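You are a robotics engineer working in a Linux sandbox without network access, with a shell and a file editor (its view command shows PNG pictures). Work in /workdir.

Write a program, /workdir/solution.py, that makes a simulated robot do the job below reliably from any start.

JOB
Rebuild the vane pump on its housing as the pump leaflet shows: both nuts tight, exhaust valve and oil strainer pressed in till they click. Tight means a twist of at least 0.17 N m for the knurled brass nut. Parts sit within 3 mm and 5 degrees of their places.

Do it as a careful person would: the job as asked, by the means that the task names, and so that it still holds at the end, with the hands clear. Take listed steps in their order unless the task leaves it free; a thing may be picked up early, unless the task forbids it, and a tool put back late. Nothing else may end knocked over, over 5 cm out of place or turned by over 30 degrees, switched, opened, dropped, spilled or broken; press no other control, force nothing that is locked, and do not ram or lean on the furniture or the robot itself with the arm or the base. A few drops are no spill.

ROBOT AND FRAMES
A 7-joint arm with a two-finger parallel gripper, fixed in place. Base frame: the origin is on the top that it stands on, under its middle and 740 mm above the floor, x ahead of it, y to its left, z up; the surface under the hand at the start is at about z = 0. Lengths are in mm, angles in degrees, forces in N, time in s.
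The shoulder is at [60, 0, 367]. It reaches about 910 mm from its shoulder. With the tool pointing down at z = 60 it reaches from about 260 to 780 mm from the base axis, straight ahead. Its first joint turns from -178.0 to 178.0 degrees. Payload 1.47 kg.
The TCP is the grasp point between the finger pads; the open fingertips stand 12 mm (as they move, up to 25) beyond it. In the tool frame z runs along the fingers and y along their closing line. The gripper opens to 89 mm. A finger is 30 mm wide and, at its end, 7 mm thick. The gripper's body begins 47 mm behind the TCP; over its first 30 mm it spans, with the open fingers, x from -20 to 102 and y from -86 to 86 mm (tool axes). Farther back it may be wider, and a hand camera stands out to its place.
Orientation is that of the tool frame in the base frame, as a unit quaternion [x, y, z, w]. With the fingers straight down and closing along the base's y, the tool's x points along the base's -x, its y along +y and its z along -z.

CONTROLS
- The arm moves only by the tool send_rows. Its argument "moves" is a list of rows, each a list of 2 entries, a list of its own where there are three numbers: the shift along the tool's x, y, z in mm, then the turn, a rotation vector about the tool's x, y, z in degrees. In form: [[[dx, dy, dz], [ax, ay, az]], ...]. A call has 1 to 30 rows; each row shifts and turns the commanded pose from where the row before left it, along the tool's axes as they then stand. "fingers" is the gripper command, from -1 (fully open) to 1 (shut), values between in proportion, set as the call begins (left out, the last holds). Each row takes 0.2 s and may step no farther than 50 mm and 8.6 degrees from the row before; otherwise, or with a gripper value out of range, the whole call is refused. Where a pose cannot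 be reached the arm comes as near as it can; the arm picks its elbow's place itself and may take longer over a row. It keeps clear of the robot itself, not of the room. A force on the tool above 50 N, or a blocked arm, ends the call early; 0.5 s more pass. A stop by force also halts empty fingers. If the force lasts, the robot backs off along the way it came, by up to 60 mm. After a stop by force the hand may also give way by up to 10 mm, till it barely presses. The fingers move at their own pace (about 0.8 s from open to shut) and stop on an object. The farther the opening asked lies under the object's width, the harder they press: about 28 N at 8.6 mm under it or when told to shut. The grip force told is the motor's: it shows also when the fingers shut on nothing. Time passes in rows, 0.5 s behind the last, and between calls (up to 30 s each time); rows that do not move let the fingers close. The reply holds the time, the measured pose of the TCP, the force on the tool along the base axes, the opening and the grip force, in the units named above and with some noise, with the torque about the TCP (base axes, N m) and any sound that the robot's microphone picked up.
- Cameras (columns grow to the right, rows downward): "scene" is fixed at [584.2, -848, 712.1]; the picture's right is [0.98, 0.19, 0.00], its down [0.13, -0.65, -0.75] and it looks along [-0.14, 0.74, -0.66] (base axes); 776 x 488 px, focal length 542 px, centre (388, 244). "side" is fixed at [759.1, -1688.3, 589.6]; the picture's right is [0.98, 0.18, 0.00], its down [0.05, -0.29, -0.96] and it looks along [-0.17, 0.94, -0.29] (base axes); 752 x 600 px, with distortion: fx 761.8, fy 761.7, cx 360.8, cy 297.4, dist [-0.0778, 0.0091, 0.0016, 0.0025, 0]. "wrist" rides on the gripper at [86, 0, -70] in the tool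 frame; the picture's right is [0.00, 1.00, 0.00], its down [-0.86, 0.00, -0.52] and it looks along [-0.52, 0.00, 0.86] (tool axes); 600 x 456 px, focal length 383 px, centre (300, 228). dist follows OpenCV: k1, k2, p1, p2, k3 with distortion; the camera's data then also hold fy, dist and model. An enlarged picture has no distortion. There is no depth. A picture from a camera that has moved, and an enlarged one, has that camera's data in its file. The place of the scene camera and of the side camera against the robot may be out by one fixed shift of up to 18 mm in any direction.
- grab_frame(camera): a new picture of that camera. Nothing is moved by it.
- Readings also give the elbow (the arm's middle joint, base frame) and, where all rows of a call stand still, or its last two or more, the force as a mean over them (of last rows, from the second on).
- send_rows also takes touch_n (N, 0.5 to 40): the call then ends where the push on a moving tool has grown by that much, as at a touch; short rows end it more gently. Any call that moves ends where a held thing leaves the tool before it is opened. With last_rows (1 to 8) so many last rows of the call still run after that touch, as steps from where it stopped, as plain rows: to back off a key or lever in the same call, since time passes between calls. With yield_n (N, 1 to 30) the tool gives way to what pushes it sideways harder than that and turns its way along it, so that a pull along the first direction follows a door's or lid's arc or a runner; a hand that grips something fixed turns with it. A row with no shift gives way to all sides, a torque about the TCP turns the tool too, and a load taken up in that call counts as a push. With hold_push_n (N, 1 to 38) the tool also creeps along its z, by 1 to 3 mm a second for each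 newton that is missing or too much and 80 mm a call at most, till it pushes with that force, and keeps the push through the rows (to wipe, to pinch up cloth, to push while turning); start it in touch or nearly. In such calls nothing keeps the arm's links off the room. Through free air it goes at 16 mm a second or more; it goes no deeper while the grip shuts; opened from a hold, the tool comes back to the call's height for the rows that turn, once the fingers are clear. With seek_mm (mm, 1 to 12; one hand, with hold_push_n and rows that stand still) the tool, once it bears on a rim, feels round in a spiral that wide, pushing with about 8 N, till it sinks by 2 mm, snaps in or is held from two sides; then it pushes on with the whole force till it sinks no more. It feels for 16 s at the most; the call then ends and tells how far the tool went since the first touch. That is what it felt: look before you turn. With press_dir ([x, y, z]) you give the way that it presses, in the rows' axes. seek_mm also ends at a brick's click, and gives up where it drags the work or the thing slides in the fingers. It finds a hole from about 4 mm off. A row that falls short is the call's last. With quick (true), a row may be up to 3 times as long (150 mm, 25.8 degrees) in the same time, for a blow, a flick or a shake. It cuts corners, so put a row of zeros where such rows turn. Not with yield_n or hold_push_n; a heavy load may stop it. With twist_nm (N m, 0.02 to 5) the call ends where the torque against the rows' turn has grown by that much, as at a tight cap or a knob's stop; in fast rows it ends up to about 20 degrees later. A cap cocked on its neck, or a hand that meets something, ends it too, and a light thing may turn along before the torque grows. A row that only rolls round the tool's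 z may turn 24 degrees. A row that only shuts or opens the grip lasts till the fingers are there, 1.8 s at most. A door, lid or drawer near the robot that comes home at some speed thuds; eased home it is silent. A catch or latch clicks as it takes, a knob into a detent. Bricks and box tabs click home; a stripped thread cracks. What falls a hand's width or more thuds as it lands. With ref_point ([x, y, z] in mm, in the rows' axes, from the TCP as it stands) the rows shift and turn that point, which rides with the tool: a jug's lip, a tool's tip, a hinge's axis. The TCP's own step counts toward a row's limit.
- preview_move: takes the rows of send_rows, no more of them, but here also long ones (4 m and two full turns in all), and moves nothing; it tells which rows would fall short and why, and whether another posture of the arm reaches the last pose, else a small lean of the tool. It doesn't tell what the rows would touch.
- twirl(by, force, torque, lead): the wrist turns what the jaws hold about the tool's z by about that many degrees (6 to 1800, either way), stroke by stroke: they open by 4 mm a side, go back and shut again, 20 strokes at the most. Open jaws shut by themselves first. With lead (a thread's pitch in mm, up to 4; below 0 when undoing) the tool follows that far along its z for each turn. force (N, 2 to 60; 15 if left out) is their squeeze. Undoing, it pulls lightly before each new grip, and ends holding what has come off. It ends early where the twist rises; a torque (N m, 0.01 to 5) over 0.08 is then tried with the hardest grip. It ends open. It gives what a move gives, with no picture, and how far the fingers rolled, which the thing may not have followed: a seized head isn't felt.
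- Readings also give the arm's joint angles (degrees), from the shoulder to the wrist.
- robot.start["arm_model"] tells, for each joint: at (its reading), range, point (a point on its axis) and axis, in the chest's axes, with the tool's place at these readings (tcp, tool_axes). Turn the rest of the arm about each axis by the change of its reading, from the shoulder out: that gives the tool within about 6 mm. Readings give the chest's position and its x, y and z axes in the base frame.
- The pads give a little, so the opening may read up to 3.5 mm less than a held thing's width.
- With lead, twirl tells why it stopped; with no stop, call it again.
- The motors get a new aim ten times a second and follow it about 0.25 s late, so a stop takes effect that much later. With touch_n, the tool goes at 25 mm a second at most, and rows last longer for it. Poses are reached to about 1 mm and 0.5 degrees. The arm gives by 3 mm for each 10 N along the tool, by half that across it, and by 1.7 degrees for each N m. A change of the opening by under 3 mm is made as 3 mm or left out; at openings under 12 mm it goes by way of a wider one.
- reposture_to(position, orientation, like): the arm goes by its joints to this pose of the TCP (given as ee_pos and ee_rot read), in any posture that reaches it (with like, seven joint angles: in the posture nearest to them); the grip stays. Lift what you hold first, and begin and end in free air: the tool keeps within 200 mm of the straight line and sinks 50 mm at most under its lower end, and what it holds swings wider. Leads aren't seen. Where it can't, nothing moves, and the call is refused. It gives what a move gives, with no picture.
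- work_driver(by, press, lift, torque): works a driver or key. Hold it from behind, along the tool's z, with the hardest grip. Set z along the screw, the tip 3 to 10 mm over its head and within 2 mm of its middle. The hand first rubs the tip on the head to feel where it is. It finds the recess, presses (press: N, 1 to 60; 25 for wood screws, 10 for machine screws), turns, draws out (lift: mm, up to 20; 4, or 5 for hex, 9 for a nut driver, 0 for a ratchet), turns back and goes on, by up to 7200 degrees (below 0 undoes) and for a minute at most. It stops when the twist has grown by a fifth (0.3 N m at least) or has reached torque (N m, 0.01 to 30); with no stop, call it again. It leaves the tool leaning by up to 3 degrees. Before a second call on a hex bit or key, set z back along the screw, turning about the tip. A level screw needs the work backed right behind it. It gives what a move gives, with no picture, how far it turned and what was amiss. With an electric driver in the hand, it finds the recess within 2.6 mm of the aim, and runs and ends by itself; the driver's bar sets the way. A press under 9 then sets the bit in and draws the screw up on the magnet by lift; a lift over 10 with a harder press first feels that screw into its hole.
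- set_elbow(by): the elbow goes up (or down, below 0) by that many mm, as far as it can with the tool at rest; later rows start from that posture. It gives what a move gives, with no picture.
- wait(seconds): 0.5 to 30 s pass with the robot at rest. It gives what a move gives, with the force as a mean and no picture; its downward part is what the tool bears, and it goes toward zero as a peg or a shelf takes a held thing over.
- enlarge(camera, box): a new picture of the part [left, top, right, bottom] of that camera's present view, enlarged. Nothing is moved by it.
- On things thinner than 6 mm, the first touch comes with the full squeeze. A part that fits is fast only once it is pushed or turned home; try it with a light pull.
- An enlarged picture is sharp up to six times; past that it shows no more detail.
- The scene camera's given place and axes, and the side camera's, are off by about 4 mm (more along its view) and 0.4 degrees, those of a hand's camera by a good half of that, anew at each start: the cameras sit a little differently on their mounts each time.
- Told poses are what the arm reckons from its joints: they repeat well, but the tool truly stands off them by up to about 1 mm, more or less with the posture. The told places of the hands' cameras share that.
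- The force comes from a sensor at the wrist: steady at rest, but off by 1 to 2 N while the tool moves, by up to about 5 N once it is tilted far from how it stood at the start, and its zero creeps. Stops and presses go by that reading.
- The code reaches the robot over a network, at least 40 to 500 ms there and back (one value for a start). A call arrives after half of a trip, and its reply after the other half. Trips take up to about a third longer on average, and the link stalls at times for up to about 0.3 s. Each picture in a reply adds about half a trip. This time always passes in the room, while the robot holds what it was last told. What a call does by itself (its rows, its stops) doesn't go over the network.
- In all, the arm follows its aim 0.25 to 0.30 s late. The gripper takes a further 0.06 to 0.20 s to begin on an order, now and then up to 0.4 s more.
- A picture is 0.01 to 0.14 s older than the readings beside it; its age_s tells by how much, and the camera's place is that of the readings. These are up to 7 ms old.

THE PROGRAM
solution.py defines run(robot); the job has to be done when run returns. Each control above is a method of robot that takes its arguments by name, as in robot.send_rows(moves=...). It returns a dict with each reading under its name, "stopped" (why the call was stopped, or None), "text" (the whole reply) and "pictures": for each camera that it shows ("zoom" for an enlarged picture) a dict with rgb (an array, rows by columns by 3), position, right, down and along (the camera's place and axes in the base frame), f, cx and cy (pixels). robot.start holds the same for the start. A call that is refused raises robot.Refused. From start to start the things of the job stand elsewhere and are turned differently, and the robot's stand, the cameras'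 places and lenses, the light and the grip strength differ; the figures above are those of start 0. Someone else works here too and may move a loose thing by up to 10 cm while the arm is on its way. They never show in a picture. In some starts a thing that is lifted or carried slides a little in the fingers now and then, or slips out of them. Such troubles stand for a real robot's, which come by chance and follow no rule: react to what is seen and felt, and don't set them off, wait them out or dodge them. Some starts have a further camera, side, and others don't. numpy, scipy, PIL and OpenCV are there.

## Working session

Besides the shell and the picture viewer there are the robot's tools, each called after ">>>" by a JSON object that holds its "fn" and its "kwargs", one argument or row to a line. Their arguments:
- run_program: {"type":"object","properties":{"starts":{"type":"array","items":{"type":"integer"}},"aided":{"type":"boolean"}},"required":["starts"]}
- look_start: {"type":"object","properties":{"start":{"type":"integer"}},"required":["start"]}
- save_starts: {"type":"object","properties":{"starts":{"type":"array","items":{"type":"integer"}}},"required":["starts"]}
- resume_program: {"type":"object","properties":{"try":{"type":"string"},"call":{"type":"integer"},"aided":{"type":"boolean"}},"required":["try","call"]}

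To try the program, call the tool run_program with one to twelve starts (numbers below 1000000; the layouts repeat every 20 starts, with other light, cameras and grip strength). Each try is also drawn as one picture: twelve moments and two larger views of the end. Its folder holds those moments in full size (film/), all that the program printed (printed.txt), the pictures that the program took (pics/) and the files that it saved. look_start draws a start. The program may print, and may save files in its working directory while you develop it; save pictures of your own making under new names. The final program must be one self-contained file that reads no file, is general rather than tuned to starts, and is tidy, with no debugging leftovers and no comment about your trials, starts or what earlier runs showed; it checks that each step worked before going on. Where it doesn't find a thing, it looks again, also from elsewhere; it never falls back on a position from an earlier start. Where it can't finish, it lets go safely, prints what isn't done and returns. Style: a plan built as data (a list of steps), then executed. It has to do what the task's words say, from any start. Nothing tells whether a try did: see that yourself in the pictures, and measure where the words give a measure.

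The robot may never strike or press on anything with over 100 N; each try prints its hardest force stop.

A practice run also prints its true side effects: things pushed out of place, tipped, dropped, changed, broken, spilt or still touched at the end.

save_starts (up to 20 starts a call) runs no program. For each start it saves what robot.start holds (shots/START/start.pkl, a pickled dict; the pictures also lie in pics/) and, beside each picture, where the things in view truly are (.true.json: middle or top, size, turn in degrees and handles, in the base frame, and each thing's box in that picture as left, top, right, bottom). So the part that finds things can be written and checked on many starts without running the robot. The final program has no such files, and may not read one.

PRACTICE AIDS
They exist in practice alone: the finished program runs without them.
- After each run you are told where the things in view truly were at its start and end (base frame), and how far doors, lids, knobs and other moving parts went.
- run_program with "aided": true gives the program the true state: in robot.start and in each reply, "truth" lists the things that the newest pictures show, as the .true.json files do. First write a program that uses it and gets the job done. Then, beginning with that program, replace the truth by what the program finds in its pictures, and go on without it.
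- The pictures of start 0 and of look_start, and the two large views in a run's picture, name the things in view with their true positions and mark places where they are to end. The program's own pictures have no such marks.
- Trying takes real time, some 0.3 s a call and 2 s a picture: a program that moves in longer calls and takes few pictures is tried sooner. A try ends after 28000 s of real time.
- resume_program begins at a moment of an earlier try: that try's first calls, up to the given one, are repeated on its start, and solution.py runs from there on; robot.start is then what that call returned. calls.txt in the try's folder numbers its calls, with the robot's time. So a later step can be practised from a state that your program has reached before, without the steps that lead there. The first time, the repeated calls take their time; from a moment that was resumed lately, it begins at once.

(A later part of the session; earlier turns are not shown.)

>>> {"fn": "run_program", "kwargs": {
  "starts": [46,47,52,53,57,58,39,42]
}}

```text
start 46: the program ran to its end; ended at 1488 s after 659 calls; force stops 0; side effects: none; picture: runs/025_start46/film.png
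truly, at the start (base frame, mm): orange shaft seal middle [442.0, 197.0, 23.0], turned 0.0 degrees; tall slotted rotor middle [58.0, 336.0, 13.0], turned -6.0 degrees; tall stator ring middle [183.0, 155.0, 13.0], turned -104.0 degrees; tall brown vane middle [428.0, 255.0, 25.0], turned 90.0 degrees; tall brown vane middle [468.0, 255.0, 25.0], turned 90.0 degrees; short slotted rotor middle [52.0, 253.0, 8.0], turned 134.0 degrees; short stator ring middle [173.0, 336.0, 8.0], turned 91.0 degrees; short green vane middle [315.0, 366.0, 8.0], turned -112.0 degrees; short green vane middle [336.0, 120.0, 8.0], turned 158.0 degrees; flat middle plate middle [636.0, 441.0, 15.0], turned -8.0 degrees; black end cover middle [482.0, 344.0, 11.0], turned 4.0 degrees; small steel washer middle [512.0, 197.0, 21.0], turned 0.0 degrees; small steel washer middle [572.0, 196.0, 21.0], turned 0.0 degrees; knurled brass nut middle [399.0, 100.0, 8.0], turned -58.0 degrees; knurled brass nut middle [383.0, 364.0, 8.0], turned 38.0 degrees; red exhaust valve middle [579.0, 130.0, 8.0], turned -73.0 degrees
truly, at the end (base frame, mm): orange shaft seal middle [311.0, 250.0, 31.0], turned -9.0 degrees; tall slotted rotor middle [310.0, 250.0, 47.0], turned 0.0 degrees; tall stator ring middle [310.0, 254.0, 47.0], turned 179.0 degrees; tall brown vane middle [330.0, 251.0, 47.0], turned -179.0 degrees; tall brown vane middle [290.0, 251.0, 47.0], turned -180.0 degrees; short slotted rotor middle [310.0, 250.0, 74.0], turned 180.0 degrees; short stator ring middle [310.0, 254.0, 74.0], turned 0.0 degrees; short green vane middle [330.0, 250.0, 74.0], turned -1.0 degrees; short green vane middle [289.0, 250.0, 74.0], turned -180.0 degrees; flat middle plate middle [310.0, 254.0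, 63.0], turned 0.0 degrees; black end cover middle [310.0, 254.0, 93.0], turned 0.0 degrees; small steel washer middle [260.0, 236.0, 91.0], turned 23.0 degrees; small steel washer middle [360.0, 235.0, 91.0], turned 26.0 degrees; knurled brass nut middle [360.0, 236.0, 99.0], turned -42.0 degrees; knurled brass nut middle [260.0, 236.0, 99.0], turned 16.0 degrees; red exhaust valve middle [289.0, 274.0, 95.0], turned 144.0 degrees
Trying again: the fingers did not close on the tall ring as they should.
Trying again: the tall ring does not go in.
Trying again: there is no clear way for the arm.
Trying again: the washer has moved.
The pump is rebuilt.

start 47: the program ran to its end; ended at 1376 s after 623 calls; force stops 0; side effects: none; picture: runs/025_start47/film.png
truly, at the start (base frame, mm): orange shaft seal middle [141.0, -580.0, 23.0], turned -103.0 degrees; tall slotted rotor middle [45.0, -272.0, 13.0], turned 51.0 degrees; tall stator ring middle [240.0, -233.0, 13.0], turned 178.0 degrees; tall brown vane middle [201.0, -578.0, 25.0], turned -13.0 degrees; tall brown vane middle [191.0, -617.0, 25.0], turned -13.0 degrees; short slotted rotor middle [312.0, -111.0, 8.0], turned -83.0 degrees; short stator ring middle [468.0, -103.0, 8.0], turned -105.0 degrees; short green vane middle [321.0, -321.0, 8.0], turned 143.0 degrees; short green vane middle [334.0, -636.0, 8.0], turned 32.0 degrees; flat middle plate middle [320.0, -759.0, 15.0], turned -76.0 degrees; black end cover middle [308.0, -512.0, 11.0], turned 81.0 degrees; small steel washer middle [125.0, -648.0, 21.0], turned -103.0 degrees; small steel washer middle [111.0, -706.0, 21.0], turned -103.0 degrees; knurled brass nut middle [102.0, -364.0, 8.0], turned -121.0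 degrees; knurled brass nut middle [84.0, -422.0, 8.0], turned -110.0 degrees; red exhaust valve middle [468.0, -697.0, 8.0], turned -110.0 degrees
truly, at the end (base frame, mm): orange shaft seal middle [200.0, -411.0, 31.0], turned -103.0 degrees; tall slotted rotor middle [200.0, -409.0, 47.0], turned 90.0 degrees; tall stator ring middle [204.0, -410.0, 47.0], turned -90.0 degrees; tall brown vane middle [200.0, -390.0, 47.0], turned -90.0 degrees; tall brown vane middle [200.0, -431.0, 47.0], turned -90.0 degrees; short slotted rotor middle [200.0, -411.0, 74.0], turned -90.0 degrees; short stator ring middle [204.0, -410.0, 74.0], turned -90.0 degrees; short green vane middle [200.0, -430.0, 74.0], turned 90.0 degrees; short green vane middle [200.0, -390.0, 74.0], turned 90.0 degrees; flat middle plate middle [204.0, -411.0, 63.0], turned -90.0 degrees; black end cover middle [204.0, -411.0, 93.0], turned -90.0 degrees; small steel washer middle [186.0, -461.0, 91.0], turned -102.0 degrees; small steel washer middle [186.0, -360.0, 91.0], turned -101.0 degrees; knurled brass nut middle [186.0, -360.0, 99.0], turned -62.0 degrees; knurled brass nut middle [186.0, -460.0, 99.0], turned -75.0 degrees; red exhaust valve middle [224.0, -390.0, 95.0], turned -145.0 degrees
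Trying again: the fingers met something beside the brown vane.
Trying again: the fingers met something beside the short rotor.
Trying again: the fingers met something beside the exhaust valve.
The pump is rebuilt.

start 52: the program ran to its end; ended at 1461 s after 574 calls; force stops 0; side effects: none; picture: runs/025_start52/film.png
truly, at the start (base frame, mm): orange shaft seal middle [596.0, 16.0, 23.0], turned -14.0 degrees; tall slotted rotor middle [167.0, 124.0, 13.0], turned -7.0 degrees; tall stator ring middle [276.0, -48.0, 13.0], turned 37.0 degrees; tall brown vane middle [596.0, 76.0, 25.0], turned 76.0 degrees; tall brown vane middle [634.0, 66.0, 25.0], turned 76.0 degrees; short slotted rotor middle [165.0, 210.0, 8.0], turned 19.0 degrees; short stator ring middle [57.0, 280.0, 8.0], turned -101.0 degrees; short green vane middle [375.0, -28.0, 8.0], turned 92.0 degrees; short green vane middle [398.0, 2.0, 8.0], turned -160.0 degrees; flat middle plate middle [724.0, 196.0, 15.0], turned -8.0 degrees; black end cover middle [556.0, 228.0, 11.0], turned 2.0 degrees; small steel washer middle [664.0, -1.0, 21.0], turned -14.0 degrees; small steel washer middle [723.0, -15.0, 21.0], turned -14.0 degrees; knurled brass nut middle [234.0, 181.0, 8.0], turned 171.0 degrees; knurled brass nut middle [302.0, 173.0, 8.0], turned -46.0 degrees; red exhaust valve middle [516.0, 50.0, 9.0], turned 140.0 degrees
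truly, at the end (base frame, mm): orange shaft seal middle [411.0, 100.0, 31.0], turned -16.0 degrees; tall slotted rotor middle [410.0, 100.0, 47.0], turned 0.0 degrees; tall stator ring middle [410.0, 104.0, 47.0], turned 0.0 degrees; tall brown vane middle [389.0, 100.0, 47.0], turned 0.0 degrees; tall brown vane middle [431.0, 100.0, 47.0], turned -2.0 degrees; short slotted rotor middle [410.0, 100.0, 74.0], turned 0.0 degrees; short stator ring middle [411.0, 104.0, 74.0], turned 0.0 degrees; short green vane middle [430.0, 100.0, 74.0], turned -180.0 degrees; short green vane middle [390.0, 100.0, 74.0], turned -180.0 degrees; flat middle plate middle [410.0, 104.0, 63.0], turned 0.0 degrees; black end cover middle [410.0, 104.0, 93.0], turned 0.0 degrees; small steel washer middle [460.0, 86.0, 91.0], turned -13.0 degrees; small steel washer middle [361.0, 86.0, 91.0], turned -10.0 degrees; knurled brass nut middle [360.0, 86.0, 99.0], turned 130.0 degrees; knurled brass nut middle [460.0, 86.0, 99.0], turned -61.0 degrees; red exhaust valve middle [388.0, 124.0, 96.0], turned -19.0 degrees
Trying again: there is no clear way for the arm.
Trying again: the arm stopped short (out of reach).
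The pump is rebuilt.

start 53: the program ran to its end; ended at 1180 s after 534 calls; force stops 0; side effects: none; picture: runs/025_start53/film.png
truly, at the start (base frame, mm): orange shaft seal middle [415.0, -326.0, 23.0], turned -37.0 degrees; tall slotted rotor middle [263.0, 142.0, 13.0], turned -64.0 degrees; tall stator ring middle [237.0, -73.0, 13.0], turned 46.0 degrees; tall brown vane middle [437.0, -270.0, 25.0], turned 53.0 degrees; tall brown vane middle [469.0, -294.0, 25.0], turned 53.0 degrees; short slotted rotor middle [320.0, 243.0, 8.0], turned 20.0 degrees; short stator ring middle [404.0, 42.0, 8.0], turned -37.0 degrees; short green vane middle [489.0, -140.0, 8.0], turned 47.0 degrees; short green vane middle [719.0, -371.0, 8.0], turned -159.0 degrees; flat middle plate middle [695.0, -264.0, 15.0], turned -38.0 degrees; black end cover middle [598.0, -162.0, 11.0], turned -46.0 degrees; small steel washer middle [471.0, -367.0, 21.0], turned -37.0 degrees; small steel washer middle [519.0, -403.0, 21.0], turned -37.0 degrees; knurled brass nut middle [280.0, -168.0, 8.0], turned -154.0 degrees; knurled brass nut middle [316.0, -213.0, 8.0], turned -34.0 degrees; red exhaust valve middle [483.0, -66.0, 8.0], turned 117.0 degrees
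truly, at the end (base frame, mm): orange shaft seal middle [396.0, -113.0, 31.0], turned -15.0 degrees; tall slotted rotor middle [396.0, -113.0, 47.0], turned -45.0 degrees; tall stator ring middle [399.0, -110.0, 47.0], turned -45.0 degrees; tall brown vane middle [411.0, -127.0, 47.0], turned -45.0 degrees; tall brown vane middle [381.0, -98.0, 47.0], turned 135.0 degrees; short slotted rotor middle [396.0, -113.0, 74.0], turned -45.0 degrees; short stator ring middle [399.0, -110.0, 74.0], turned -45.0 degrees; short green vane middle [382.0, -98.0, 74.0], turned -45.0 degrees; short green vane middle [411.0, -127.0, 74.0], turned -46.0 degrees; flat middle plate middle [399.0, -110.0, 63.0], turned -45.0 degrees; black end cover middle [399.0, -110.0, 93.0], turned -45.0 degrees; small steel washer middle [351.0, -88.0, 91.0], turned 3.0 degrees; small steel washer middle [422.0, -158.0, 91.0], turned -16.0 degrees; knurled brass nut middle [351.0, -88.0, 99.0], turned -156.0 degrees; knurled brass nut middle [421.0, -158.0, 99.0], turned -33.0 degrees; red exhaust valve middle [399.0, -81.0, 95.0], turned -79.0 degrees
Trying again: the fingers met something beside the brown vane.
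The pump is rebuilt.

start 57: the program ran to its end; ended at 1522 s after 626 calls; force stops 0; side effects: none; picture: runs/025_start57/film.png
truly, at the start (base frame, mm): orange shaft seal middle [188.0, -555.0, 23.0], turned -90.0 degrees; tall slotted rotor middle [115.0, -402.0, 13.0], turned 39.0 degrees; tall stator ring middle [243.0, -266.0, 13.0], turned 4.0 degrees; tall brown vane middle [246.0, -540.0, 25.0], turned 0.0 degrees; tall brown vane middle [246.0, -580.0, 25.0], turned 0.0 degrees; short slotted rotor middle [375.0, -210.0, 8.0], turned 14.0 degrees; short stator ring middle [270.0, -134.0, 8.0], turned -107.0 degrees; short green vane middle [284.0, -453.0, 16.0], turned 60.0 degrees; short green vane middle [237.0, -498.0, 3.0], turned 10.0 degrees; flat middle plate middle [373.0, -723.0, 15.0], turned -85.0 degrees; black end cover middle [348.0, -581.0, 11.0], turned -89.0 degrees; small steel washer middle [188.0, -625.0, 21.0], turned -90.0 degrees; small steel washer middle [187.0, -685.0, 21.0], turned -90.0 degrees; knurled brass nut middle [112.0, -504.0, 8.0], turned -101.0 degrees; knurled brass nut middle [400.0, -375.0, 8.0], turned -115.0 degrees; red exhaust valve middle [392.0, -472.0, 9.0], turned -103.0 degrees
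truly, at the end (base frame, mm): orange shaft seal middle [250.0, -410.0, 31.0], turned -75.0 degrees; tall slotted rotor middle [250.0, -410.0, 47.0], turned 90.0 degrees; tall stator ring middle [254.0, -410.0, 47.0], turned -90.0 degrees; tall brown vane middle [250.0, -389.0, 47.0], turned -90.0 degrees; tall brown vane middle [250.0, -431.0, 47.0], turned -92.0 degrees; short slotted rotor middle [250.0, -410.0, 74.0], turned -90.0 degrees; short stator ring middle [253.0, -410.0, 74.0], turned -90.0 degrees; short green vane middle [250.0, -429.0, 74.0], turned 90.0 degrees; flat middle plate middle [254.0, -410.0, 63.0], turned -90.0 degrees; black end cover middle [255.0, -410.0, 93.0], turned -90.0 degrees; small steel washer middle [236.0, -359.0, 91.0], turned -80.0 degrees; small steel washer middle [236.0, -460.0, 91.0], turned -103.0 degrees; knurled brass nut middle [236.0, -460.0, 99.0], turned -104.0 degrees; knurled brass nut middle [236.0, -360.0, 99.0], turned -133.0 degrees; red exhaust valve middle [275.0, -389.0, 95.0], turned 53.0 degrees; white oil strainer middle [275.0, -431.0, 99.0], turned -60.0 degrees
Trying again: the tall ring lies otherwise than it seemed.
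Trying again: the arm stopped short (stopped in row 5: the held thing left the tool; the commanded pose is now the measured one).
The pump is rebuilt.

start 58: the program ran to its end; ended at 258 s after 133 calls; force stops 0; side effects: none; picture: runs/025_start58/film.png
truly, at the start (base frame, mm): orange shaft seal middle [429.0, -230.0, 23.0], turned -47.0 degrees; tall slotted rotor middle [194.0, -193.0, 13.0], turned 112.0 degrees; tall stator ring middle [233.0, -6.0, 13.0], turned 141.0 degrees; tall brown vane middle [462.0, -179.0, 25.0], turned 43.0 degrees; tall brown vane middle [489.0, -208.0, 25.0], turned 43.0 degrees; short slotted rotor middle [351.0, 268.0, 8.0], turned -83.0 degrees; short stator ring middle [313.0, 103.0, 8.0], turned -128.0 degrees; short green vane middle [361.0, -268.0, 8.0], turned -107.0 degrees; short green vane middle [255.0, -163.0, 8.0], turned 171.0 degrees; flat middle plate middle [715.0, -205.0, 15.0], turned -45.0 degrees; black end cover middle [541.0, -94.0, 11.0], turned -52.0 degrees; small steel washer middle [477.0, -281.0, 21.0], turned -47.0 degrees; small steel washer middle [518.0, -325.0, 21.0], turned -47.0 degrees; knurled brass nut middle [232.0, -130.0, 8.0], turned 54.0 degrees; knurled brass nut middle [406.0, 25.0, 8.0], turned -106.0 degrees; red exhaust valve middle [334.0, -211.0, 8.0], turned 111.0 degrees
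truly, at the end (base frame, mm): orange shaft seal middle [361.0, -78.0, 31.0], turned -38.0 degrees; tall slotted rotor middle [360.0, -78.0, 47.0], turned 135.0 degrees; tall stator ring middle [233.0, -6.0, 13.0], turned 141.0 degrees; tall brown vane middle [462.0, -179.0, 25.0], turned 43.0 degrees; tall brown vane middle [489.0, -208.0, 25.0], turned 43.0 degrees; short slotted rotor middle [351.0, 268.0, 8.0], turned -83.0 degrees; short stator ring middle [313.0, 103.0, 8.0], turned -128.0 degrees; short green vane middle [361.0, -268.0, 8.0], turned -107.0 degrees; short green vane middle [255.0, -163.0, 8.0], turned 171.0 degrees; flat middle plate middle [715.0, -205.0, 15.0], turned -45.0 degrees; black end cover middle [541.0, -94.0, 11.0], turned -52.0 degrees; small steel washer middle [477.0, -281.0, 21.0], turned -47.0 degrees; small steel washer middle [518.0, -325.0, 21.0], turned -47.0 degrees; knurled brass nut middle [232.0, -130.0, 8.0], turned 54.0 degrees; knurled brass nut middle [406.0, 25.0, 8.0], turned -106.0 degrees; red exhaust valve middle [334.0, -211.0, 8.0], turned 111.0 degrees
Trying again: there is no clear way for the arm.
Trying again: there is no place to set the tall ring down.
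Trying again: there is no place to set the tall ring down.
Trying again: there is no place to set the tall ring down.
Trying again: there is no place to set the tall ring down.
Trying again: there is no place to set the tall ring down.
Trying again: there is no place to set the tall ring down.
Trying again: there is no place to set the tall ring down.
Trying again: there is no place to set the tall ring down.
Trying again: there is no place to set the tall ring down.
Trying again: there is no place to set the tall ring down.
Trying again: there is no place to set the tall ring down.
Giving up: the tall ring could not be fitted.
Not done: tall ring, brown vane, brown vane, middle plate, short rotor, short ring, green vane, green vane, end cover, washer, washer, knurled nut, knurled nut, oil strainer, exhaust valve.

start 39: the program ran to its end; ended at 1332 s after 575 calls; force stops 0; side effects: none; picture: runs/025_start39/film.png
truly, at the start (base frame, mm): orange shaft seal middle [185.0, -415.0, 23.0], turned -90.0 degrees; tall slotted rotor middle [104.0, -253.0, 13.0], turned 170.0 degrees; tall stator ring middle [202.0, -18.0, 13.0], turned 93.0 degrees; tall brown vane middle [242.0, -400.0, 25.0], turned 0.0 degrees; tall brown vane middle [243.0, -440.0, 25.0], turned 0.0 degrees; short slotted rotor middle [341.0, 91.0, 8.0], turned 110.0 degrees; short stator ring middle [361.0, -74.0, 8.0], turned 34.0 degrees; short green vane middle [287.0, -170.0, 8.0], turned -26.0 degrees; short green vane middle [147.0, -313.0, 8.0], turned -42.0 degrees; flat middle plate middle [375.0, -608.0, 15.0], turned -83.0 degrees; black end cover middle [351.0, -417.0, 11.0], turned -76.0 degrees; small steel washer middle [185.0, -485.0, 21.0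], turned -90.0 degrees; small steel washer middle [185.0, -545.0, 21.0], turned -90.0 degrees; knurled brass nut middle [386.0, -304.0, 8.0], turned -177.0 degrees; knurled brass nut middle [171.0, -204.0, 8.0], turned -50.0 degrees; red exhaust valve middle [488.0, -488.0, 9.0], turned 73.0 degrees
truly, at the end (base frame, mm): orange shaft seal middle [250.0, -260.0, 31.0], turned -103.0 degrees; tall slotted rotor middle [251.0, -260.0, 47.0], turned 90.0 degrees; tall stator ring middle [254.0, -260.0, 47.0], turned -91.0 degrees; tall brown vane middle [251.0, -240.0, 47.0], turned -90.0 degrees; tall brown vane middle [251.0, -281.0, 47.0], turned -90.0 degrees; short slotted rotor middle [250.0, -260.0, 74.0], turned 90.0 degrees; short stator ring middle [254.0, -260.0, 74.0], turned -90.0 degrees; short green vane middle [250.0, -241.0, 74.0], turned -90.0 degrees; flat middle plate middle [254.0, -260.0, 63.0], turned -90.0 degrees; black end cover middle [254.0, -260.0, 93.0], turned -90.0 degrees; small steel washer middle [236.0, -310.0, 91.0], turned -90.0 degrees; small steel washer middle [236.0, -210.0, 91.0], turned -71.0 degrees; knurled brass nut middle [236.0, -310.0, 99.0], turned 156.0 degrees; knurled brass nut middle [236.0, -210.0, 99.0], turned -132.0 degrees; red exhaust valve middle [275.0, -239.0, 95.0], turned 74.0 degrees; white oil strainer middle [275.0, -281.0, 99.0], turned -50.0 degrees
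Trying again: the fingers did not close on the tall ring as they should.
The pump is rebuilt.

start 42: the program ran to its end; ended at 1324 s after 520 calls; force stops 0; side effects: none; picture: runs/025_start42/film.png
truly, at the start (base frame, mm): orange shaft seal middle [570.0, 192.0, 23.0], turned -3.0 degrees; tall slotted rotor middle [323.0, 130.0, 13.0], turned 101.0 degrees; tall stator ring middle [258.0, 229.0, 13.0], turned -12.0 degrees; tall brown vane middle [558.0, 251.0, 25.0], turned 87.0 degrees; tall brown vane middle [598.0, 249.0, 25.0], turned 87.0 degrees; short slotted rotor middle [63.0, 382.0, 8.0], turned -87.0 degrees; short stator ring middle [235.0, 346.0, 8.0], turned 10.0 degrees; short green vane middle [837.0, 198.0, 8.0], turned 145.0 degrees; short green vane middle [480.0, 146.0, 8.0], turned -135.0 degrees; flat middle plate middle [720.0, 406.0, 15.0], turned -5.0 degrees; black end cover middle [572.0, 368.0, 11.0], turned 12.0 degrees; small steel washer middle [640.0, 189.0, 21.0], turned -3.0 degrees; small steel washer middle [700.0, 186.0, 21.0], turned -3.0 degrees; knurled brass nut middle [132.0, 245.0, 8.0], turned 172.0 degrees; knurled brass nut middle [123.0, 383.0, 8.0], turned 96.0 degrees; red exhaust valve middle [438.0, 71.0, 8.0], turned -98.0 degrees
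truly, at the end (base frame, mm): orange shaft seal middle [411.0, 250.0, 31.0], turned 13.0 degrees; tall slotted rotor middle [410.0, 250.0, 47.0], turned -180.0 degrees; tall stator ring middle [410.0, 254.0, 47.0], turned 0.0 degrees; tall brown vane middle [390.0, 250.0, 47.0], turned 1.0 degrees; tall brown vane middle [431.0, 251.0, 47.0], turned 0.0 degrees; short slotted rotor middle [410.0, 250.0, 74.0], turned -180.0 degrees; short stator ring middle [410.0, 254.0, 74.0], turned 0.0 degrees; short green vane middle [430.0, 251.0, 74.0], turned -180.0 degrees; short green vane middle [390.0, 250.0, 74.0], turned 180.0 degrees; flat middle plate middle [410.0, 254.0, 63.0], turned 0.0 degrees; black end cover middle [411.0, 253.0, 93.0], turned 0.0 degrees; small steel washer middle [460.0, 236.0, 91.0], turned 1.0 degrees; small steel washer middle [360.0, 236.0, 91.0], turned 23.0 degrees; knurled brass nut middle [360.0, 236.0, 99.0], turned 111.0 degrees; knurled brass nut middle [460.0, 236.0, 99.0], turned 42.0 degrees; red exhaust valve middle [389.0, 274.0, 95.0], turned -36.0 degrees
The pump is rebuilt.
```

```bash
cd /workdir; cat dev/show.sh dev/rc.sh; dev/show.sh 025_start58 "tall ring" 14; cat src/f_arm.py
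```

```text
#!/bin/bash
# dev/show.sh RUN FROM-pattern [lines] : compact log
sed -n "/${2:-.}/,\$p" /workdir/runs/$1/log.txt | sed -E 's/array\(//g; s/np.float64//g; s/([0-9]\.[0-9]{2})[0-9]+/\1/g; s/ +/ /g; s/; the commanded pose.*//' | grep -v -e 'hardest at 50 N$' -e '\] straighten' -e '\] ->' | cut -c1-${W:-170} | head -${3:-100}
#!/bin/bash
# dev/rc.sh RUN from to : compact calls
sed -n "$2,$3p" /workdir/runs/$1/rcalls.txt | sed -E "s/'press_dir': \[[^]]*\],? ?//; s/send_rows //; s/'//g; s/([0-9]\.[0-9]{2})[0-9]+/\1/g; s/, /,/g; s/stops so far: [0-9]+,the hardest at [0-9]+ N//; s/-0\.0\b/0/g; s/\.0\b//g" | cut -c1-${W:-230}
[25 38s] saw tall ring [232.85 -5.87 13. ] 0 0.0 0.68
[25 38s] saw exhaust valve [ 334.19 -210.35 8.64] 2 0.0 0.87
[25 38s] saw green vane [ 256.44 -158.35 7.65] 0 0.0 0.86
[25 38s] saw brown vane [ 488.55 -202.79 24.65] 0 0.0 0.84
[25 38s] saw brown vane [ 462.33 -178.14 24.65] 0 0.0 0.7
[29 49s] saw tall ring [233.49 -5.93 13. ] 0 0.0 1.0
[29 49s] saw short ring [313.41 103.94 8. ] 0 0.0 1.0
[29 49s] saw tall rotor [ 194.53 -193.56 12.9 ] 0 0.0 0.98
[29 49s] saw short rotor [350.77 269.36 7.9 ] 0 0.0 0.73
[29 49s] saw knurled nut [406.86 25.94 7.5 ] 0 0.0 0.9
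[29 49s] saw green vane [ 254.98 -157.66 7.65] 0 0.0 0.85
[29 49s] saw knurled nut [ 232.8 -129.86 7.5 ] 0 0.0 0.79
[29 49s] saw green vane [259.66 -13.57 10. ] 2 0.0 0.56
[34 64s] saw washer [ 518.51 -323.86 20.8 ] 0 0.0 1.0
# ---------------------------------------------------------------- moving the arm

class Trouble(Exception):
    """Something did not go as meant; the step may be tried again."""


class NoWay(Trouble):
    """There is no clear way to a pose; nothing has moved."""


COMPLIANCE = np.array([0.2, 0.2, 0.35])


class Arm:
    """Sends the arm to poses.

    aim is the commanded pose, from which each row counts. bias is what has to be added to the
    tool's readings for them to agree with the told places of the hand's camera. tare is the
    force that was read when the hand was last in free air.
    """

    def __init__(self, robot):
        self.robot, self.reading = robot, robot.start
        self.kinematics = Kinematics(robot.start)
        self.bias, self.pictures = np.zeros(6), 0
        self.aim, self.doubt = self.tool, 1.0
        self.clicked, self.tare = False, np.zeros(3)

    @property
    def tool(self):
        return nudged(pose(self.reading["ee_pos"], Rotation.from_quat(self.reading["ee_rot"]).as_matrix()), self.bias)

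    @property
    def joints(self):
        return np.array(self.reading["joint angles"], float)

    @property
    def opening(self):
        return float(self.reading["opening"])

    @property
    def force(self):
        return self.reading["wrist_force"] - self.tare

    def agree_with(self, tool):
        """Learns the bias from the tool's pose as a picture tells it."""
        self.pictures += 1
        change = change_between(self.tool, tool) / min(self.pictures, 4)
        self.bias, self.aim = self.bias + change, nudged(self.aim, change)

    def take_in(self, reply, aim=None):
        """Notes a reply. Without a known aim, the measured pose has to stand for it."""
        self.reading = reply
        for sound in re.findall("snap|click|pop", "".join(re.findall("heard:.*", reply["text"]))):
            self.clicked = sound != "pop"
        if aim is None:
            self.aim, self.doubt = self.tool, 1 + self.force @ self.force / 4
        else:
            self.aim = aim
        return reply

    def rows(self, frames):
        steps = [inverse(a) @ b for a, b in zip([self.aim, *frames], frames)]
        return [[step[:3, 3].round(4).tolist(), turn_vector(step).round(4).tolist()] for step in steps]

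    def follow(self, frames, **options):
        """Goes through these poses, one row each; tells whether it got to the end."""
        for first in range(0, len(frames), 30):
            batch = frames[first:first + 30]
            reply = self.robot.send_rows(moves=self.rows(batch), **options)
            arrived = not reply["stopped"] and "out of reach" not in reply["text"]
            way = unit((batch[-1] - batch[0])[:3, 3])
            on_line = "row's line" in reply["text"] and way.any()
            self.take_in(reply, batch[-1] if on_line or arrived and "hold_push_n" not in options else None)
            if on_line:
                self.aim = shifted(self.aim, way * (way @ (self.tool - self.aim)[:3, 3]))
            if not arrived:
                return False
        return True

    def straight(self, goal, speed, start=None):
        """Poses on the straight way to a goal, for a speed in mm/s."""
        start = self.aim if start is None else start
        change = change_between(start, goal)
        count = int(max(np.linalg.norm(change[:3]) / (0.2 * speed), np.linalg.norm(change[3:]) / 8)) + 1
        return [nudged(start, change * (i + 1) / count) for i in range(count)]

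    def glide(self, frames):
        """A move through free air, ending at rest."""
        if not self.follow(frames + [frames[-1]] * 2):
            raise Trouble(f"the arm stopped short ({self.reading['stopped'] or 'out of reach'})")
        if np.linalg.norm(self.force) < 8:
            self.tare = self.tare + self.force
        trust = self.doubt / (1 + self.doubt)
        self.aim, self.doubt = nudged(self.aim, trust * change_between(self.aim, self.tool)), trust + 0.02

    def move(self, goal, speed=80.0):
        self.glide(self.straight(goal, speed))

    def corrected(self, goal):
        """What to aim at for a goal straight below, given how the tool now stands off its aim."""
        return shifted(goal, 0.4 * (self.aim - self.tool)[:3, 3])

    def feel(self, goal, speed, touch):
        """Moves toward a goal till the push grows by touch; tells whether it met something."""
        return not self.follow(self.straight(goal, speed), touch_n=touch)

    def bear(self, force, till=lambda: False):
        """Pushes straight down in small steps up to a force, easing any pull to the side."""
        start = self.tool
        for _ in range(14):
            if self.force[2] > force - 2.5 or till():
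                return
            aside = (0.5 * (start - self.tool)[:3, 3] + 0.12 * self.force) * (1, 1, 0)
            arrived = self.follow([shifted(self.aim, aside - EZ * min(2.5, 0.22 * (force - self.force[2])))] * 4)
            note('    bear', (self.tool - start)[:3, 3], (self.aim - start)[:3, 3], self.force, self.opening)
            if not arrived:
                return

    def alight(self):
        """Sinks the last millimetres, till the fingertips rest lightly on the floor."""
        for _ in range(7):
            if self.force[2] < 0.8:
                self.follow([shifted(self.aim, -EZ * 0.6)] * 2)
                note('    alight', self.tool[2, 3], self.force)

    def worm(self, force, twist=np.eye(4)):
        """Pushes down in small steps, each with a twist, and gives way to the side, as a chamfer leads, till the tool sinks."""
        start = self.tool
        for _ in range(8):
            step = (0.22 * self.force * (1, 1, 0)).clip(-0.7, 0.7) - EZ * np.clip(0.25 * (force - self.force[2]), -1, 1)
            arrived = self.follow([shifted(twist @ self.aim, step)] * 2)
            note('    worm', (self.tool - start)[:3, 3], (self.aim - start)[:3, 3], self.force)
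            if not arrived or (start - self.tool)[2, 3] > 1.5 and self.force[2] < force - 2.5:
                return

    def seek(self, width, force):
        """Feels round in a spiral, pushing down, and follows the held part as far as it sinks."""
        self.follow([self.aim] * 3, hold_push_n=force, press_dir=(-self.aim[2, :3]).tolist(), seek_mm=width)

    def ease(self):
        """Takes the strain out of the arm where it still bears on something."""
        for _ in range(5):
            if np.linalg.norm(self.force) > 5:
                give = self.aim[:3, :3] @ (self.force @ self.aim[:3, :3] * COMPLIANCE)
                self.follow([shifted(self.aim, give)] * 3)

    def open_to(self, width):
        rows = 3 + int(abs(width - self.opening) / 18) + 3 * (min(width, self.opening) < 12)
        self.follow([self.aim] * rows, fingers=float(np.clip(1 - 2 * width / FULL_OPENING, -1, 1)))

    def coordinates(self, frame, roll):
        """Azimuth, distance and height round the shoulder, lean, and the heading that suits this wrist roll."""
        lean, heading = split(frame)
        azimuth = self.kinematics.azimuth(frame)
        distance = np.linalg.norm((frame[:3, 3] - self.kinematics.shoulder)[:2])
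        return np.array([azimuth, distance, frame[2, 3], *(turn(-EZ * azimuth) @ lean),
                         azimuth - roll + wrap(heading - azimuth + roll)])

    def frame_at(self, coordinates):
        azimuth, distance, height, *lean, heading = coordinates
        position = (*(self.kinematics.shoulder[:2] + polar(distance, azimuth)), height)
        return tool_pose(position, heading, turn(EZ * azimuth) @ lean)

    def routes(self, goal, roll):
        """Ways to a goal that swing round the shoulder, from the lowest to the highest."""
        ends = self.coordinates(self.aim, self.joints[6]), self.coordinates(goal, roll)
        lowest = max(ends[0][2], ends[1][2])
        for height in [None, lowest] + [z for z in (130, 190, 260, 340, 420) if z > lowest + 20]:
            for drawn_in in (False, True) if height else (False,):
                vias = [end.copy() for end in ends] if height else []
                for via in vias:
                    via[2] = height
                    if drawn_in:
                        via[1], via[3:6] = np.clip(via[1], 300, 520), via[3:6] / 3
                stops, frames = [ends[0], *vias, ends[1]], []
                for a, b in zip(stops, stops[1:]):
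                    change = abs(b - a)
                    length = np.linalg.norm([np.radians(change[0]) * max(a[1], b[1]), *change[1:3]])
                    lean = np.radians(max(np.linalg.norm(a[3:6]), np.linalg.norm(b[3:6])))
                    angle = change[6] + np.linalg.norm(change[3:6]) + lean * change[0]
                    count = int(np.ceil(max(length / 30, angle / 8.3) - 1e-6))
                    frames += [self.frame_at(a + (b - a) * (i + 1) / count) for i in range(count)]
                yield frames or [goal]

    def room(self, frame, obstacles, load):
        """The least distance of the hand and its load from the bench and all on it."""
        hand = hand_at(self.opening)
        gaps = [obstacles.hand_room(hand, frame), carry(frame, hand.corners)[:, 2].min()]
        if load:
            shape, hold = load
            gaps += [obstacles.part_room(shape, frame @ hold), carry(frame @ hold, shape.skin)[:, 2].min()]
        return min(gaps)

    def is_clear(self, frames, obstacles, load):
        """Whether hand, load and arm keep their distance; they may come closer where the way begins and ends."""
        ends = [(end[:3, 3], self.room(end, obstacles, load) - 1) for end in (self.aim, frames[-1])]
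        for frame in frames:
            needed = min(16, *(gap + 0.15 * max(0, np.linalg.norm(frame[:3, 3] - end) - 50) for end, gap in ends))
            if self.room(frame, obstacles, load) < needed:
                return False
        joints = self.joints
        least = min(0.0, obstacles.link_room(self.kinematics.link_points(joints)) - 1)
        for frame in frames:
            joints = self.kinematics.solve(frame, joints)
            if not self.kinematics.allows(joints, -2) or obstacles.link_room(self.kinematics.link_points(joints)) < least:
                return False
        return True

    def can_follow(self, frames):
        sparse = frames[::-1][::(len(frames) - 1) // 30 + 1][::-1]
        return "would fall short" not in self.robot.preview_move(moves=self.rows(sparse))["text"]

    def travel(self, goal, obstacles, load=None, onward=()):
        """Goes to a goal by a clear way, provided the poses onward can be reached from there.

        load is the (shape, pose in the tool frame) of a held part.
        """
        joints = self.kinematics.natural(goal)
        if joints is not None and obstacles.link_room(self.kinematics.link_points(joints)) > -5:
            obstacles = obstacles.admitting(self.kinematics.link_points(self.joints), carry(self.aim, hand_at(self.opening).corners))
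            tail = [frame for a, b in zip([goal, *onward], onward) for frame in self.straight(b, 150, a)]
            clear = (frames for frames in self.routes(goal, joints[6]) if self.is_clear(frames, obstacles, load))
            for frames in islice(clear, 3):
                if self.can_follow(frames + tail):
                    self.glide(frames)
                    return self.straighten(joints, obstacles, load)
        note('noway', goal[:3, 3], split(goal), joints, self.joints)
        raise NoWay("there is no clear way for the arm")

    def straighten(self, joints, obstacles, load):
        """Takes up these joint angles where the elbow has wandered far from them and there is room."""
        goal = self.aim
        frames = [self.kinematics.forward(between)[0] for between in np.linspace(self.joints, joints, 9)]
        needed = min(15, self.room(goal, obstacles, load) - 3)
        if abs(joints - self.joints).max() > 25 and all(self.room(frame, obstacles, load) > max(needed, 8) for frame in frames):
            note('straighten', self.joints, max(np.linalg.norm(f[:3, 3] - goal[:3, 3]) for f in frames))
            told = nudged(goal, -self.bias)
            try:
                self.take_in(self.robot.reposture_to(position=told[:3, 3].tolist(), like=joints.tolist(),
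                                                     orientation=Rotation.from_matrix(told[:3, :3]).as_quat().tolist()))
            except self.robot.Refused:
                return
            note('   ->', self.joints, self.tool[:3, 3] - goal[:3, 3])
```

```bash
cd /workdir && W=260 dev/show.sh 025_start58 "===== tall ring" 16; echo; W=260 dev/show.sh 025_start52 "." 2000 | grep -B7 -A7 "TROUBLE"; cat dev/t_noway.py
```

```text
[96 195s] ===== tall ring
[96 195s] fetch False
[101 207s] grasp tall ring 81.6 [0. 0. 6.87] pick 16.0 141.19 place 16.0 -44.87
[102 207s] hover [233.64 -5.64 13.03] [0.15 0.29 0.03] 0.98
[105 214s] gripped 81.3 26.2 [ 0. -0.1 -0.2] err [ 0.16 0.47 -0.44]
[106 216s] noway [362.63 -73.28 161.17] ([-11.29, -11.34, 0. ]), -44.87) [-22.96 -16.44 10.03 170.81 -25.57 12.96 56.22] [ -25.9 -1.7 21.1 174.3 24.9 22.7 -170.6]
[106 216s] TROUBLE there is no clear way for the arm
[108 217s] noway [ 203.04 -274.94 73.17] ([-11.29, -11.34, 0. ]), -44.87) [-78.19 14.71 5.39 169.87 -18.55 -19.62 -9.96] [ -25.7 -5.7 21. 174.6 24.7 26.4 -170.2]
[108 217s] noway [ 202.69 -276.25 73.17] ([ 4.18, -15.45, 0. ]), 15.12) [ -97.26 12.81 31.76 158.19 47.57 12.39 -128.12] [ -25.7 -5.7 21. 174.6 24.7 26.4 -170.2]
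[108 217s] noway [ 204.35 -274.59 73.17] ([-15.46, 4.11, 0. ]), -104.87) [-14.53 17.58 -26.28 165.29 41.19 -10.46 24.46] [ -25.7 -5.7 21. 174.6 24.7 26.4 -170.2]
[108 217s] noway [ 203.65 -277.21 73.17] ([15.46, -4.11, 0. ]), 75.12) [ -71.94 14.65 5.16 149.3 17.19 29.91 -157.89] [ -25.7 -5.7 21. 174.6 24.7 26.4 -170.2]
[108 217s] noway [ 205.31 -275.55 73.17] ([-4.18, 15.45, 0. ]), -164.87) [-44.3 12.66 -13.21 154.35 -35.02 21.9 141.11] [ -25.7 -5.7 21. 174.6 24.7 26.4 -170.2]
[108 217s] noway [317.04 421.06 73.17] ([-11.29, -11.34, 0. ]), -44.87) [ 71.38 33.65 -8.39 117.35 -18.02 35.94 124.28] [ -25.7 -5.7 21. 174.6 24.7 26.4 -170.2]
[108 217s] noway [316.69 419.75 73.17] ([ 4.18, -15.45, 0. ]), 15.12) [ 80.35 30.24 -19.59 132.15 -15.15 8.76 63.8 ] [ -25.7 -5.7 21. 174.6 24.7 26.4 -170.2]
[108 217s] noway [318.35 421.41 73.17] ([-15.46, 4.11, 0. ]), -104.87) [ 61.37 38.46 -1.47 105.75 -4.09 51.28 167.98] [ -25.7 -5.7 21. 174.6 24.7 26.4 -170.2]
[108 217s] noway [317.65 418.79 73.17] ([15.46, -4.11, 0. ]), 75.12) [ 45.71 28.99 11.27 135.73 3.13 0.69 -23.38] [ -25.7 -5.7 21. 174.6 24.7 26.4 -170.2]

[237 512s] sight 0 [-0.49 0.2 0.01 0. 0. 0.29] 0.76 1.0
[237 512s] ===== short ring
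[237 512s] fetch False
[240 521s] grasp short ring 81.6 [0. 0. 6.07] pick 8.0 58.77 place 8.0 160.08
[241 521s] hover [ 57.62 280.31 8.03] [-0.47 0.82 0.03] 0.85
[244 529s] gripped 81.6 26.6 [ 0.8 -1. -0.1] err [ 0.25 -0.95 0.15]
[245 531s] noway [410.49 103.79 151.06] ([-2.73, -7.52, 0. ]), 160.08) [ 17.22 -1.93 -0.33 155.82 -14.21 19.96 -130.09] [ 53. 13.3 30.7 160.1 -12.5 16.2 36.6]
[245 531s] TROUBLE there is no clear way for the arm
[247 533s] noway [ 449.8 -137.95 63.06] ([-2.73, -7.52, 0. ]), 160.08) [ -19.45 22.74 0. 146.28 0. 2.99 -179.53] [ 50.4 10.7 34.5 160.7 -8.3 18.1 33.7]
[251 544s] held [-0.36 -0.14 -0.17] [0.01 0.08 0.19] 0.92
[253 551s] lower [0.83 0.77 2.78] [-0.3 -0.5 0.7] True
[258 557s] saw short ring [ 450.21 -137.43 7.99] 0 0.0 1.0
[259 557s] pump [-0.61 0.25 -0.21] -0.09 0.81
[259 557s] sight 0 [0.61 0.68 0.05 0. 0. 0.03] 0.12 0.94
[262 563s] pump [ 0.03 0.1 -0.04] 0.0 0.85
--
[438 1199s] lower [ 0.02 -0.12 2.62] [0.2 0.3 0.4] True
[443 1205s] saw oil strainer [522.02 -70.09 8.98] 1 0.0 0.9
[446 1211s] verify oil strainer [522.21 -70.28 9.05] 1 0.0 0.91 True
[446 1211s] saw oil strainer [522.21 -70.28 9.05] 1 0.0 1.91
[448 1218s] grasp oil strainer 18 [-11. 0. 16.56] pick 56.0 -10.69 place 34.0 30.1
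[449 1218s] hover [522.52 -70.5 9.06] [ 0.32 -0.23 0.01] 0.97
[450 1220s] > send_rows out of reach, approached as far as the arm can: row 1 (row 1: joint 5 at its end (1 is at the shoulder); short by 12.0 mm and 0.0 degrees)
[450 1220s] TROUBLE the arm stopped short (out of reach)
[451 1222s] fetch False
[455 1234s] saw oil strainer [522.14 -70.41 8.98] 1 0.0 0.81
[458 1239s] verify oil strainer [522.41 -70.33 8.98] 1 0.0 0.84 True
[458 1239s] saw oil strainer [522.41 -70.33 8.98] 1 0.0 1.84
[461 1248s] grasp oil strainer 18 [-11. 0. 16.69] pick 56.0 -10.69 place 34.0 30.1
[462 1248s] hover [522.63 -70.18 8.99] [0.23 0.16 0.01] 0.98
[465 1256s] gripped 17.7 24.9 [0. 0.4 0.4] err [-0.37 0.42 0.3 ]
"""why did travel fail? t_noway.py RUNPREFIX"""
exec(open('/workdir/dev/lib.py').read())
def note(*a): pass
class Rob:
    def __init__(s,d): s.start=pickle.load(open(d+'/start.pkl','rb'))
def state(d,call):
    m=[m for m in run_views(d) if m['call']<=call][-1];b=bench_of(m);st=list(pickle.load(open(d+'/states.pkl','rb')).values())[0]
    b.fence=Fence(np.eye(3),np.eye(4));vars(b.fence).update(st['fence']);return m,b
if __name__=='__main__':
 for d in sorted(_g.glob(f'/workdir/runs/{sys.argv[1]}*')):
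  L=open(d+'/log.txt').read().split('\n');seen=set()
  for i,l in enumerate(L):
    if 'noway' not in l or 'None' in l: continue
    n=[float(x) for x in re.findall(r'-?\d+\.?\d*(?:e-?\d+)?',l.replace('float64',''))];call=int(n[0])
    if n[4]>200 and 'TROUBLE' not in L[i+1] or call in seen or call<20: continue
    seen.add(call);goal=tool_pose(n[2:5],n[8],n[5:8]);jg,j0=np.array(n[9:16]),np.array(n[16:23]);m,b=state(d,call)
    a=Arm(Rob(d));a.reading=dict(a.reading);a.reading['joint angles']=j0;a.reading['opening']=m['opening'];k=a.kinematics;a.aim=k.forward(j0)[0]
    b.loose=[p for p in b.loose if np.linalg.norm((p.middle-a.aim[:3,3])[:2])>30];ob=b.obstacles();lr=ob.link_room(k.link_points(jg));ob=ob.admitting(k.link_points(j0),carry(a.aim,hand_at(a.opening).corners));why=[]
    for fr in a.routes(goal,jg[6]):
        if a.is_clear(fr,ob,None): why.append('ok');continue
        j=j0;w='hand'
        for f in fr:
            j=k.solve(f,j)
            if j is None: w='ik';break
            if not k.allows(j,-2): w='j%d'%(1+np.argmin(np.minimum(j-k.limits[:,0],k.limits[:,1]-j)));break
            if ob.link_room(k.link_points(j))<min(0,ob.link_room(k.link_points(j0))-1): w='link';break
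        why.append(w)
    print(d[-2:],call,'TROUBLE' in L[i+1],'tilt',round(np.linalg.norm(n[5:8])),np.int32(j0),np.int32(jg),round(lr),dict(Counter(why)))
```

```bash
cd /workdir && OMP_NUM_THREADS=1 timeout 500 python3 dev/t_noway.py 025 2>&1 | tail -40; dev/rc.sh 025_start58 97 110
```

```text
39 420 False tilt 9 [-53  -2  -7 152   0  30   1] [-51 -26   1 165  -8  47 -43] -1 {'link': 9}
46 204 False tilt 16 [  37   -8    8  160  -23   19 -116] [ -4  19   1 155  -1 -11 178] 97 {'ok': 1, 'j7': 8, 'link': 2}
46 332 True tilt 8 [ 87   6   3 164  -3  16   0] [ 48  -2   0 152 -15  30 -78] 94 {'ok': 11}
47 272 False tilt 0 [-16  -1   2 129   0  50   5] [-14  24   0 138   0  16  53] 38 {'hand': 7}
52 245 True tilt 8 [ 53  13  30 160 -12  16  36] [  17   -1    0  155  -14   19 -130] 82 {'hand': 1, 'ok': 10}
52 247 False tilt 8 [ 50  10  34 160  -8  18  33] [ -19   22    0  146    0    2 -179] 129 {'hand': 3, 'j7': 9, 'ok': 1}
58 106 True tilt 16 [ -25   -1   21  174   24   22 -170] [-22 -16  10 170 -25  12  56] 18 {'link': 10, 'hand': 1}
58 108 False tilt 16 [ -25   -5   21  174   24   26 -170] [-78  14   5 169 -18 -19  -9] 32 {'hand': 4, 'link': 8, 'ok': 1}
58 109 False tilt 16 [ -25   -5   21  174   24   26 -170] [-44  12 -13 154 -35  21 141] 93 {'hand': 4, 'link': 8, 'j1': 1}
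58 110 False tilt 16 [ -25   -5   21  174   24   26 -170] [ -71   14    5  149   17   29 -157] 112 {'hand': 4, 'link': 7, 'ok': 2}
58 111 False tilt 16 [ -25   -5   21  174   24   26 -170] [-78  14   5 169 -18 -19  -9] 32 {'hand': 4, 'link': 8, 'ok': 1}
58 112 False tilt 16 [ -25   -5   21  174   24   26 -170] [-44  12 -13 154 -35  21 141] 93 {'hand': 4, 'link': 8, 'j1': 1}
58 113 False tilt 16 [ -25   -5   21  174   24   26 -170] [ -71   14    5  149   17   29 -157] 112 {'hand': 4, 'link': 7, 'ok': 2}
58 114 False tilt 16 [ -25   -5   21  174   24   26 -170] [-78  14   5 169 -18 -19  -9] 32 {'hand': 4, 'link': 8, 'ok': 1}
58 115 False tilt 16 [ -25   -5   21  174   24   26 -170] [-44  12 -13 154 -35  21 141] 93 {'hand': 4, 'link': 8, 'j1': 1}
58 116 False tilt 16 [ -25   -5   21  174   24   26 -170] [ -71   14    5  149   17   29 -157] 112 {'hand': 4, 'link': 7, 'ok': 2}
58 117 False tilt 16 [ -25   -5   21  174   24   26 -170] [-78  14   5 169 -18 -19  -9] 32 {'hand': 4, 'link': 8, 'ok': 1}
58 118 False tilt 16 [ -25   -5   21  174   24   26 -170] [-44  12 -13 154 -35  21 141] 93 {'hand': 4, 'link': 8, 'j1': 1}
58 119 False tilt 16 [ -25   -5   21  174   24   26 -170] [ -71   14    5  149   17   29 -157] 112 {'hand': 4, 'link': 7, 'ok': 2}
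97 {fingers: -1,rows: 4,sum: [0,0,0,0,0,0]} [360.6,-77.2,158.4] [0.2,-0.2,-0.1] [0.04,0.04,0.01] 88.9 0 [-10.8,-5.9,-4.9,154.2,2.9,39.4,16.8] 
98 preview_move {rows: 16,sum: [95.3,-107.6,145,2,16.2,-176.1]} every row is in reach
99 {rows: 30,sum: [108.6,-105.3,102.9,2,16.2,-176.1]} [233.4,-7.4,73.4] [0.1,-0.5,-0.3] [0.07,0.03,-0.01] 88.9 0.1 [29.3,-2.4,-36.4,175,19.1,21.6,-167] 
100 {rows: 2,sum: [0,0,0,0,0,0]} [233.6,-7.2,73.5] [0.2,0.1,-0.2] [0,0.03,0.01] 88.9 0.1 [29.3,-2.4,-36.4,175,19,21.6,-166.9] 
101 reposture_to {position: [234.28,-7.59,73.54],like: [-6.59,-1.68,1.25,174.41,23.67,22.41,-169.64],orientation: [0.32,0.93,0.04,-0.13]} [234.5,-8,73.4] [0.2,0,0.1] [0,0.03,0.01] 88.9 0 [6.7,-1.7,-12.8,174.6,22.1,22.1,-169.1] 
102 enlarge {camera: wrist,box: [57,87,543,456]} 
103 {rows: 5,sum: [-7.1,0.5,25.8,0.1,0.1,0.2]} [234.2,-7.1,46.7] [0.1,0,0.2] [0,0.01,0.01] 88.9 0.1 [-17.2,8.9,13.6,172.4,30.8,14,-175.4] 
104 {touch_n: 4,rows: 10,sum: [-5.3,0.1,17.3,0,0,-0.2]} [234.4,-6.8,28.1] [-0.3,0,-0.4] [0.02,-0.02,-0.01] 88.9 0 [-25.6,16.5,19.4,171.3,24.2,7.4,-172.1] 
105 {fingers: -0.61,rows: 3,sum: [0,0,0,0,0,0]} [234.8,-6.9,28.1] [0.1,-0.1,0] [0.01,0.03,0] 81.3 26.2 [-25.4,16.5,19.3,171.2,24.1,7.4,-172] 
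106 {rows: 8,sum: [12.4,0,-43.3,0,0,0]} [234.9,-7.4,73.3] [-0.1,-0.3,-5.6] [0.03,0.01,-0.01] 81.3 25.9 [-25.9,-1.7,21.1,174.3,24.9,22.7,-170.6] 
107 {rows: 4,sum: [2.7,0,-9.5,0,0,0]} [235.1,-7.5,83.6] [0.2,0,-5.3] [-0.02,0.05,0] 81.3 25.7 [-25.7,-5.7,21,174.6,24.7,26.4,-170.2] 
108 grab_frame {camera: scene} 
109 grab_frame {camera: scene} 
110 grab_frame {camera: scene} 
```

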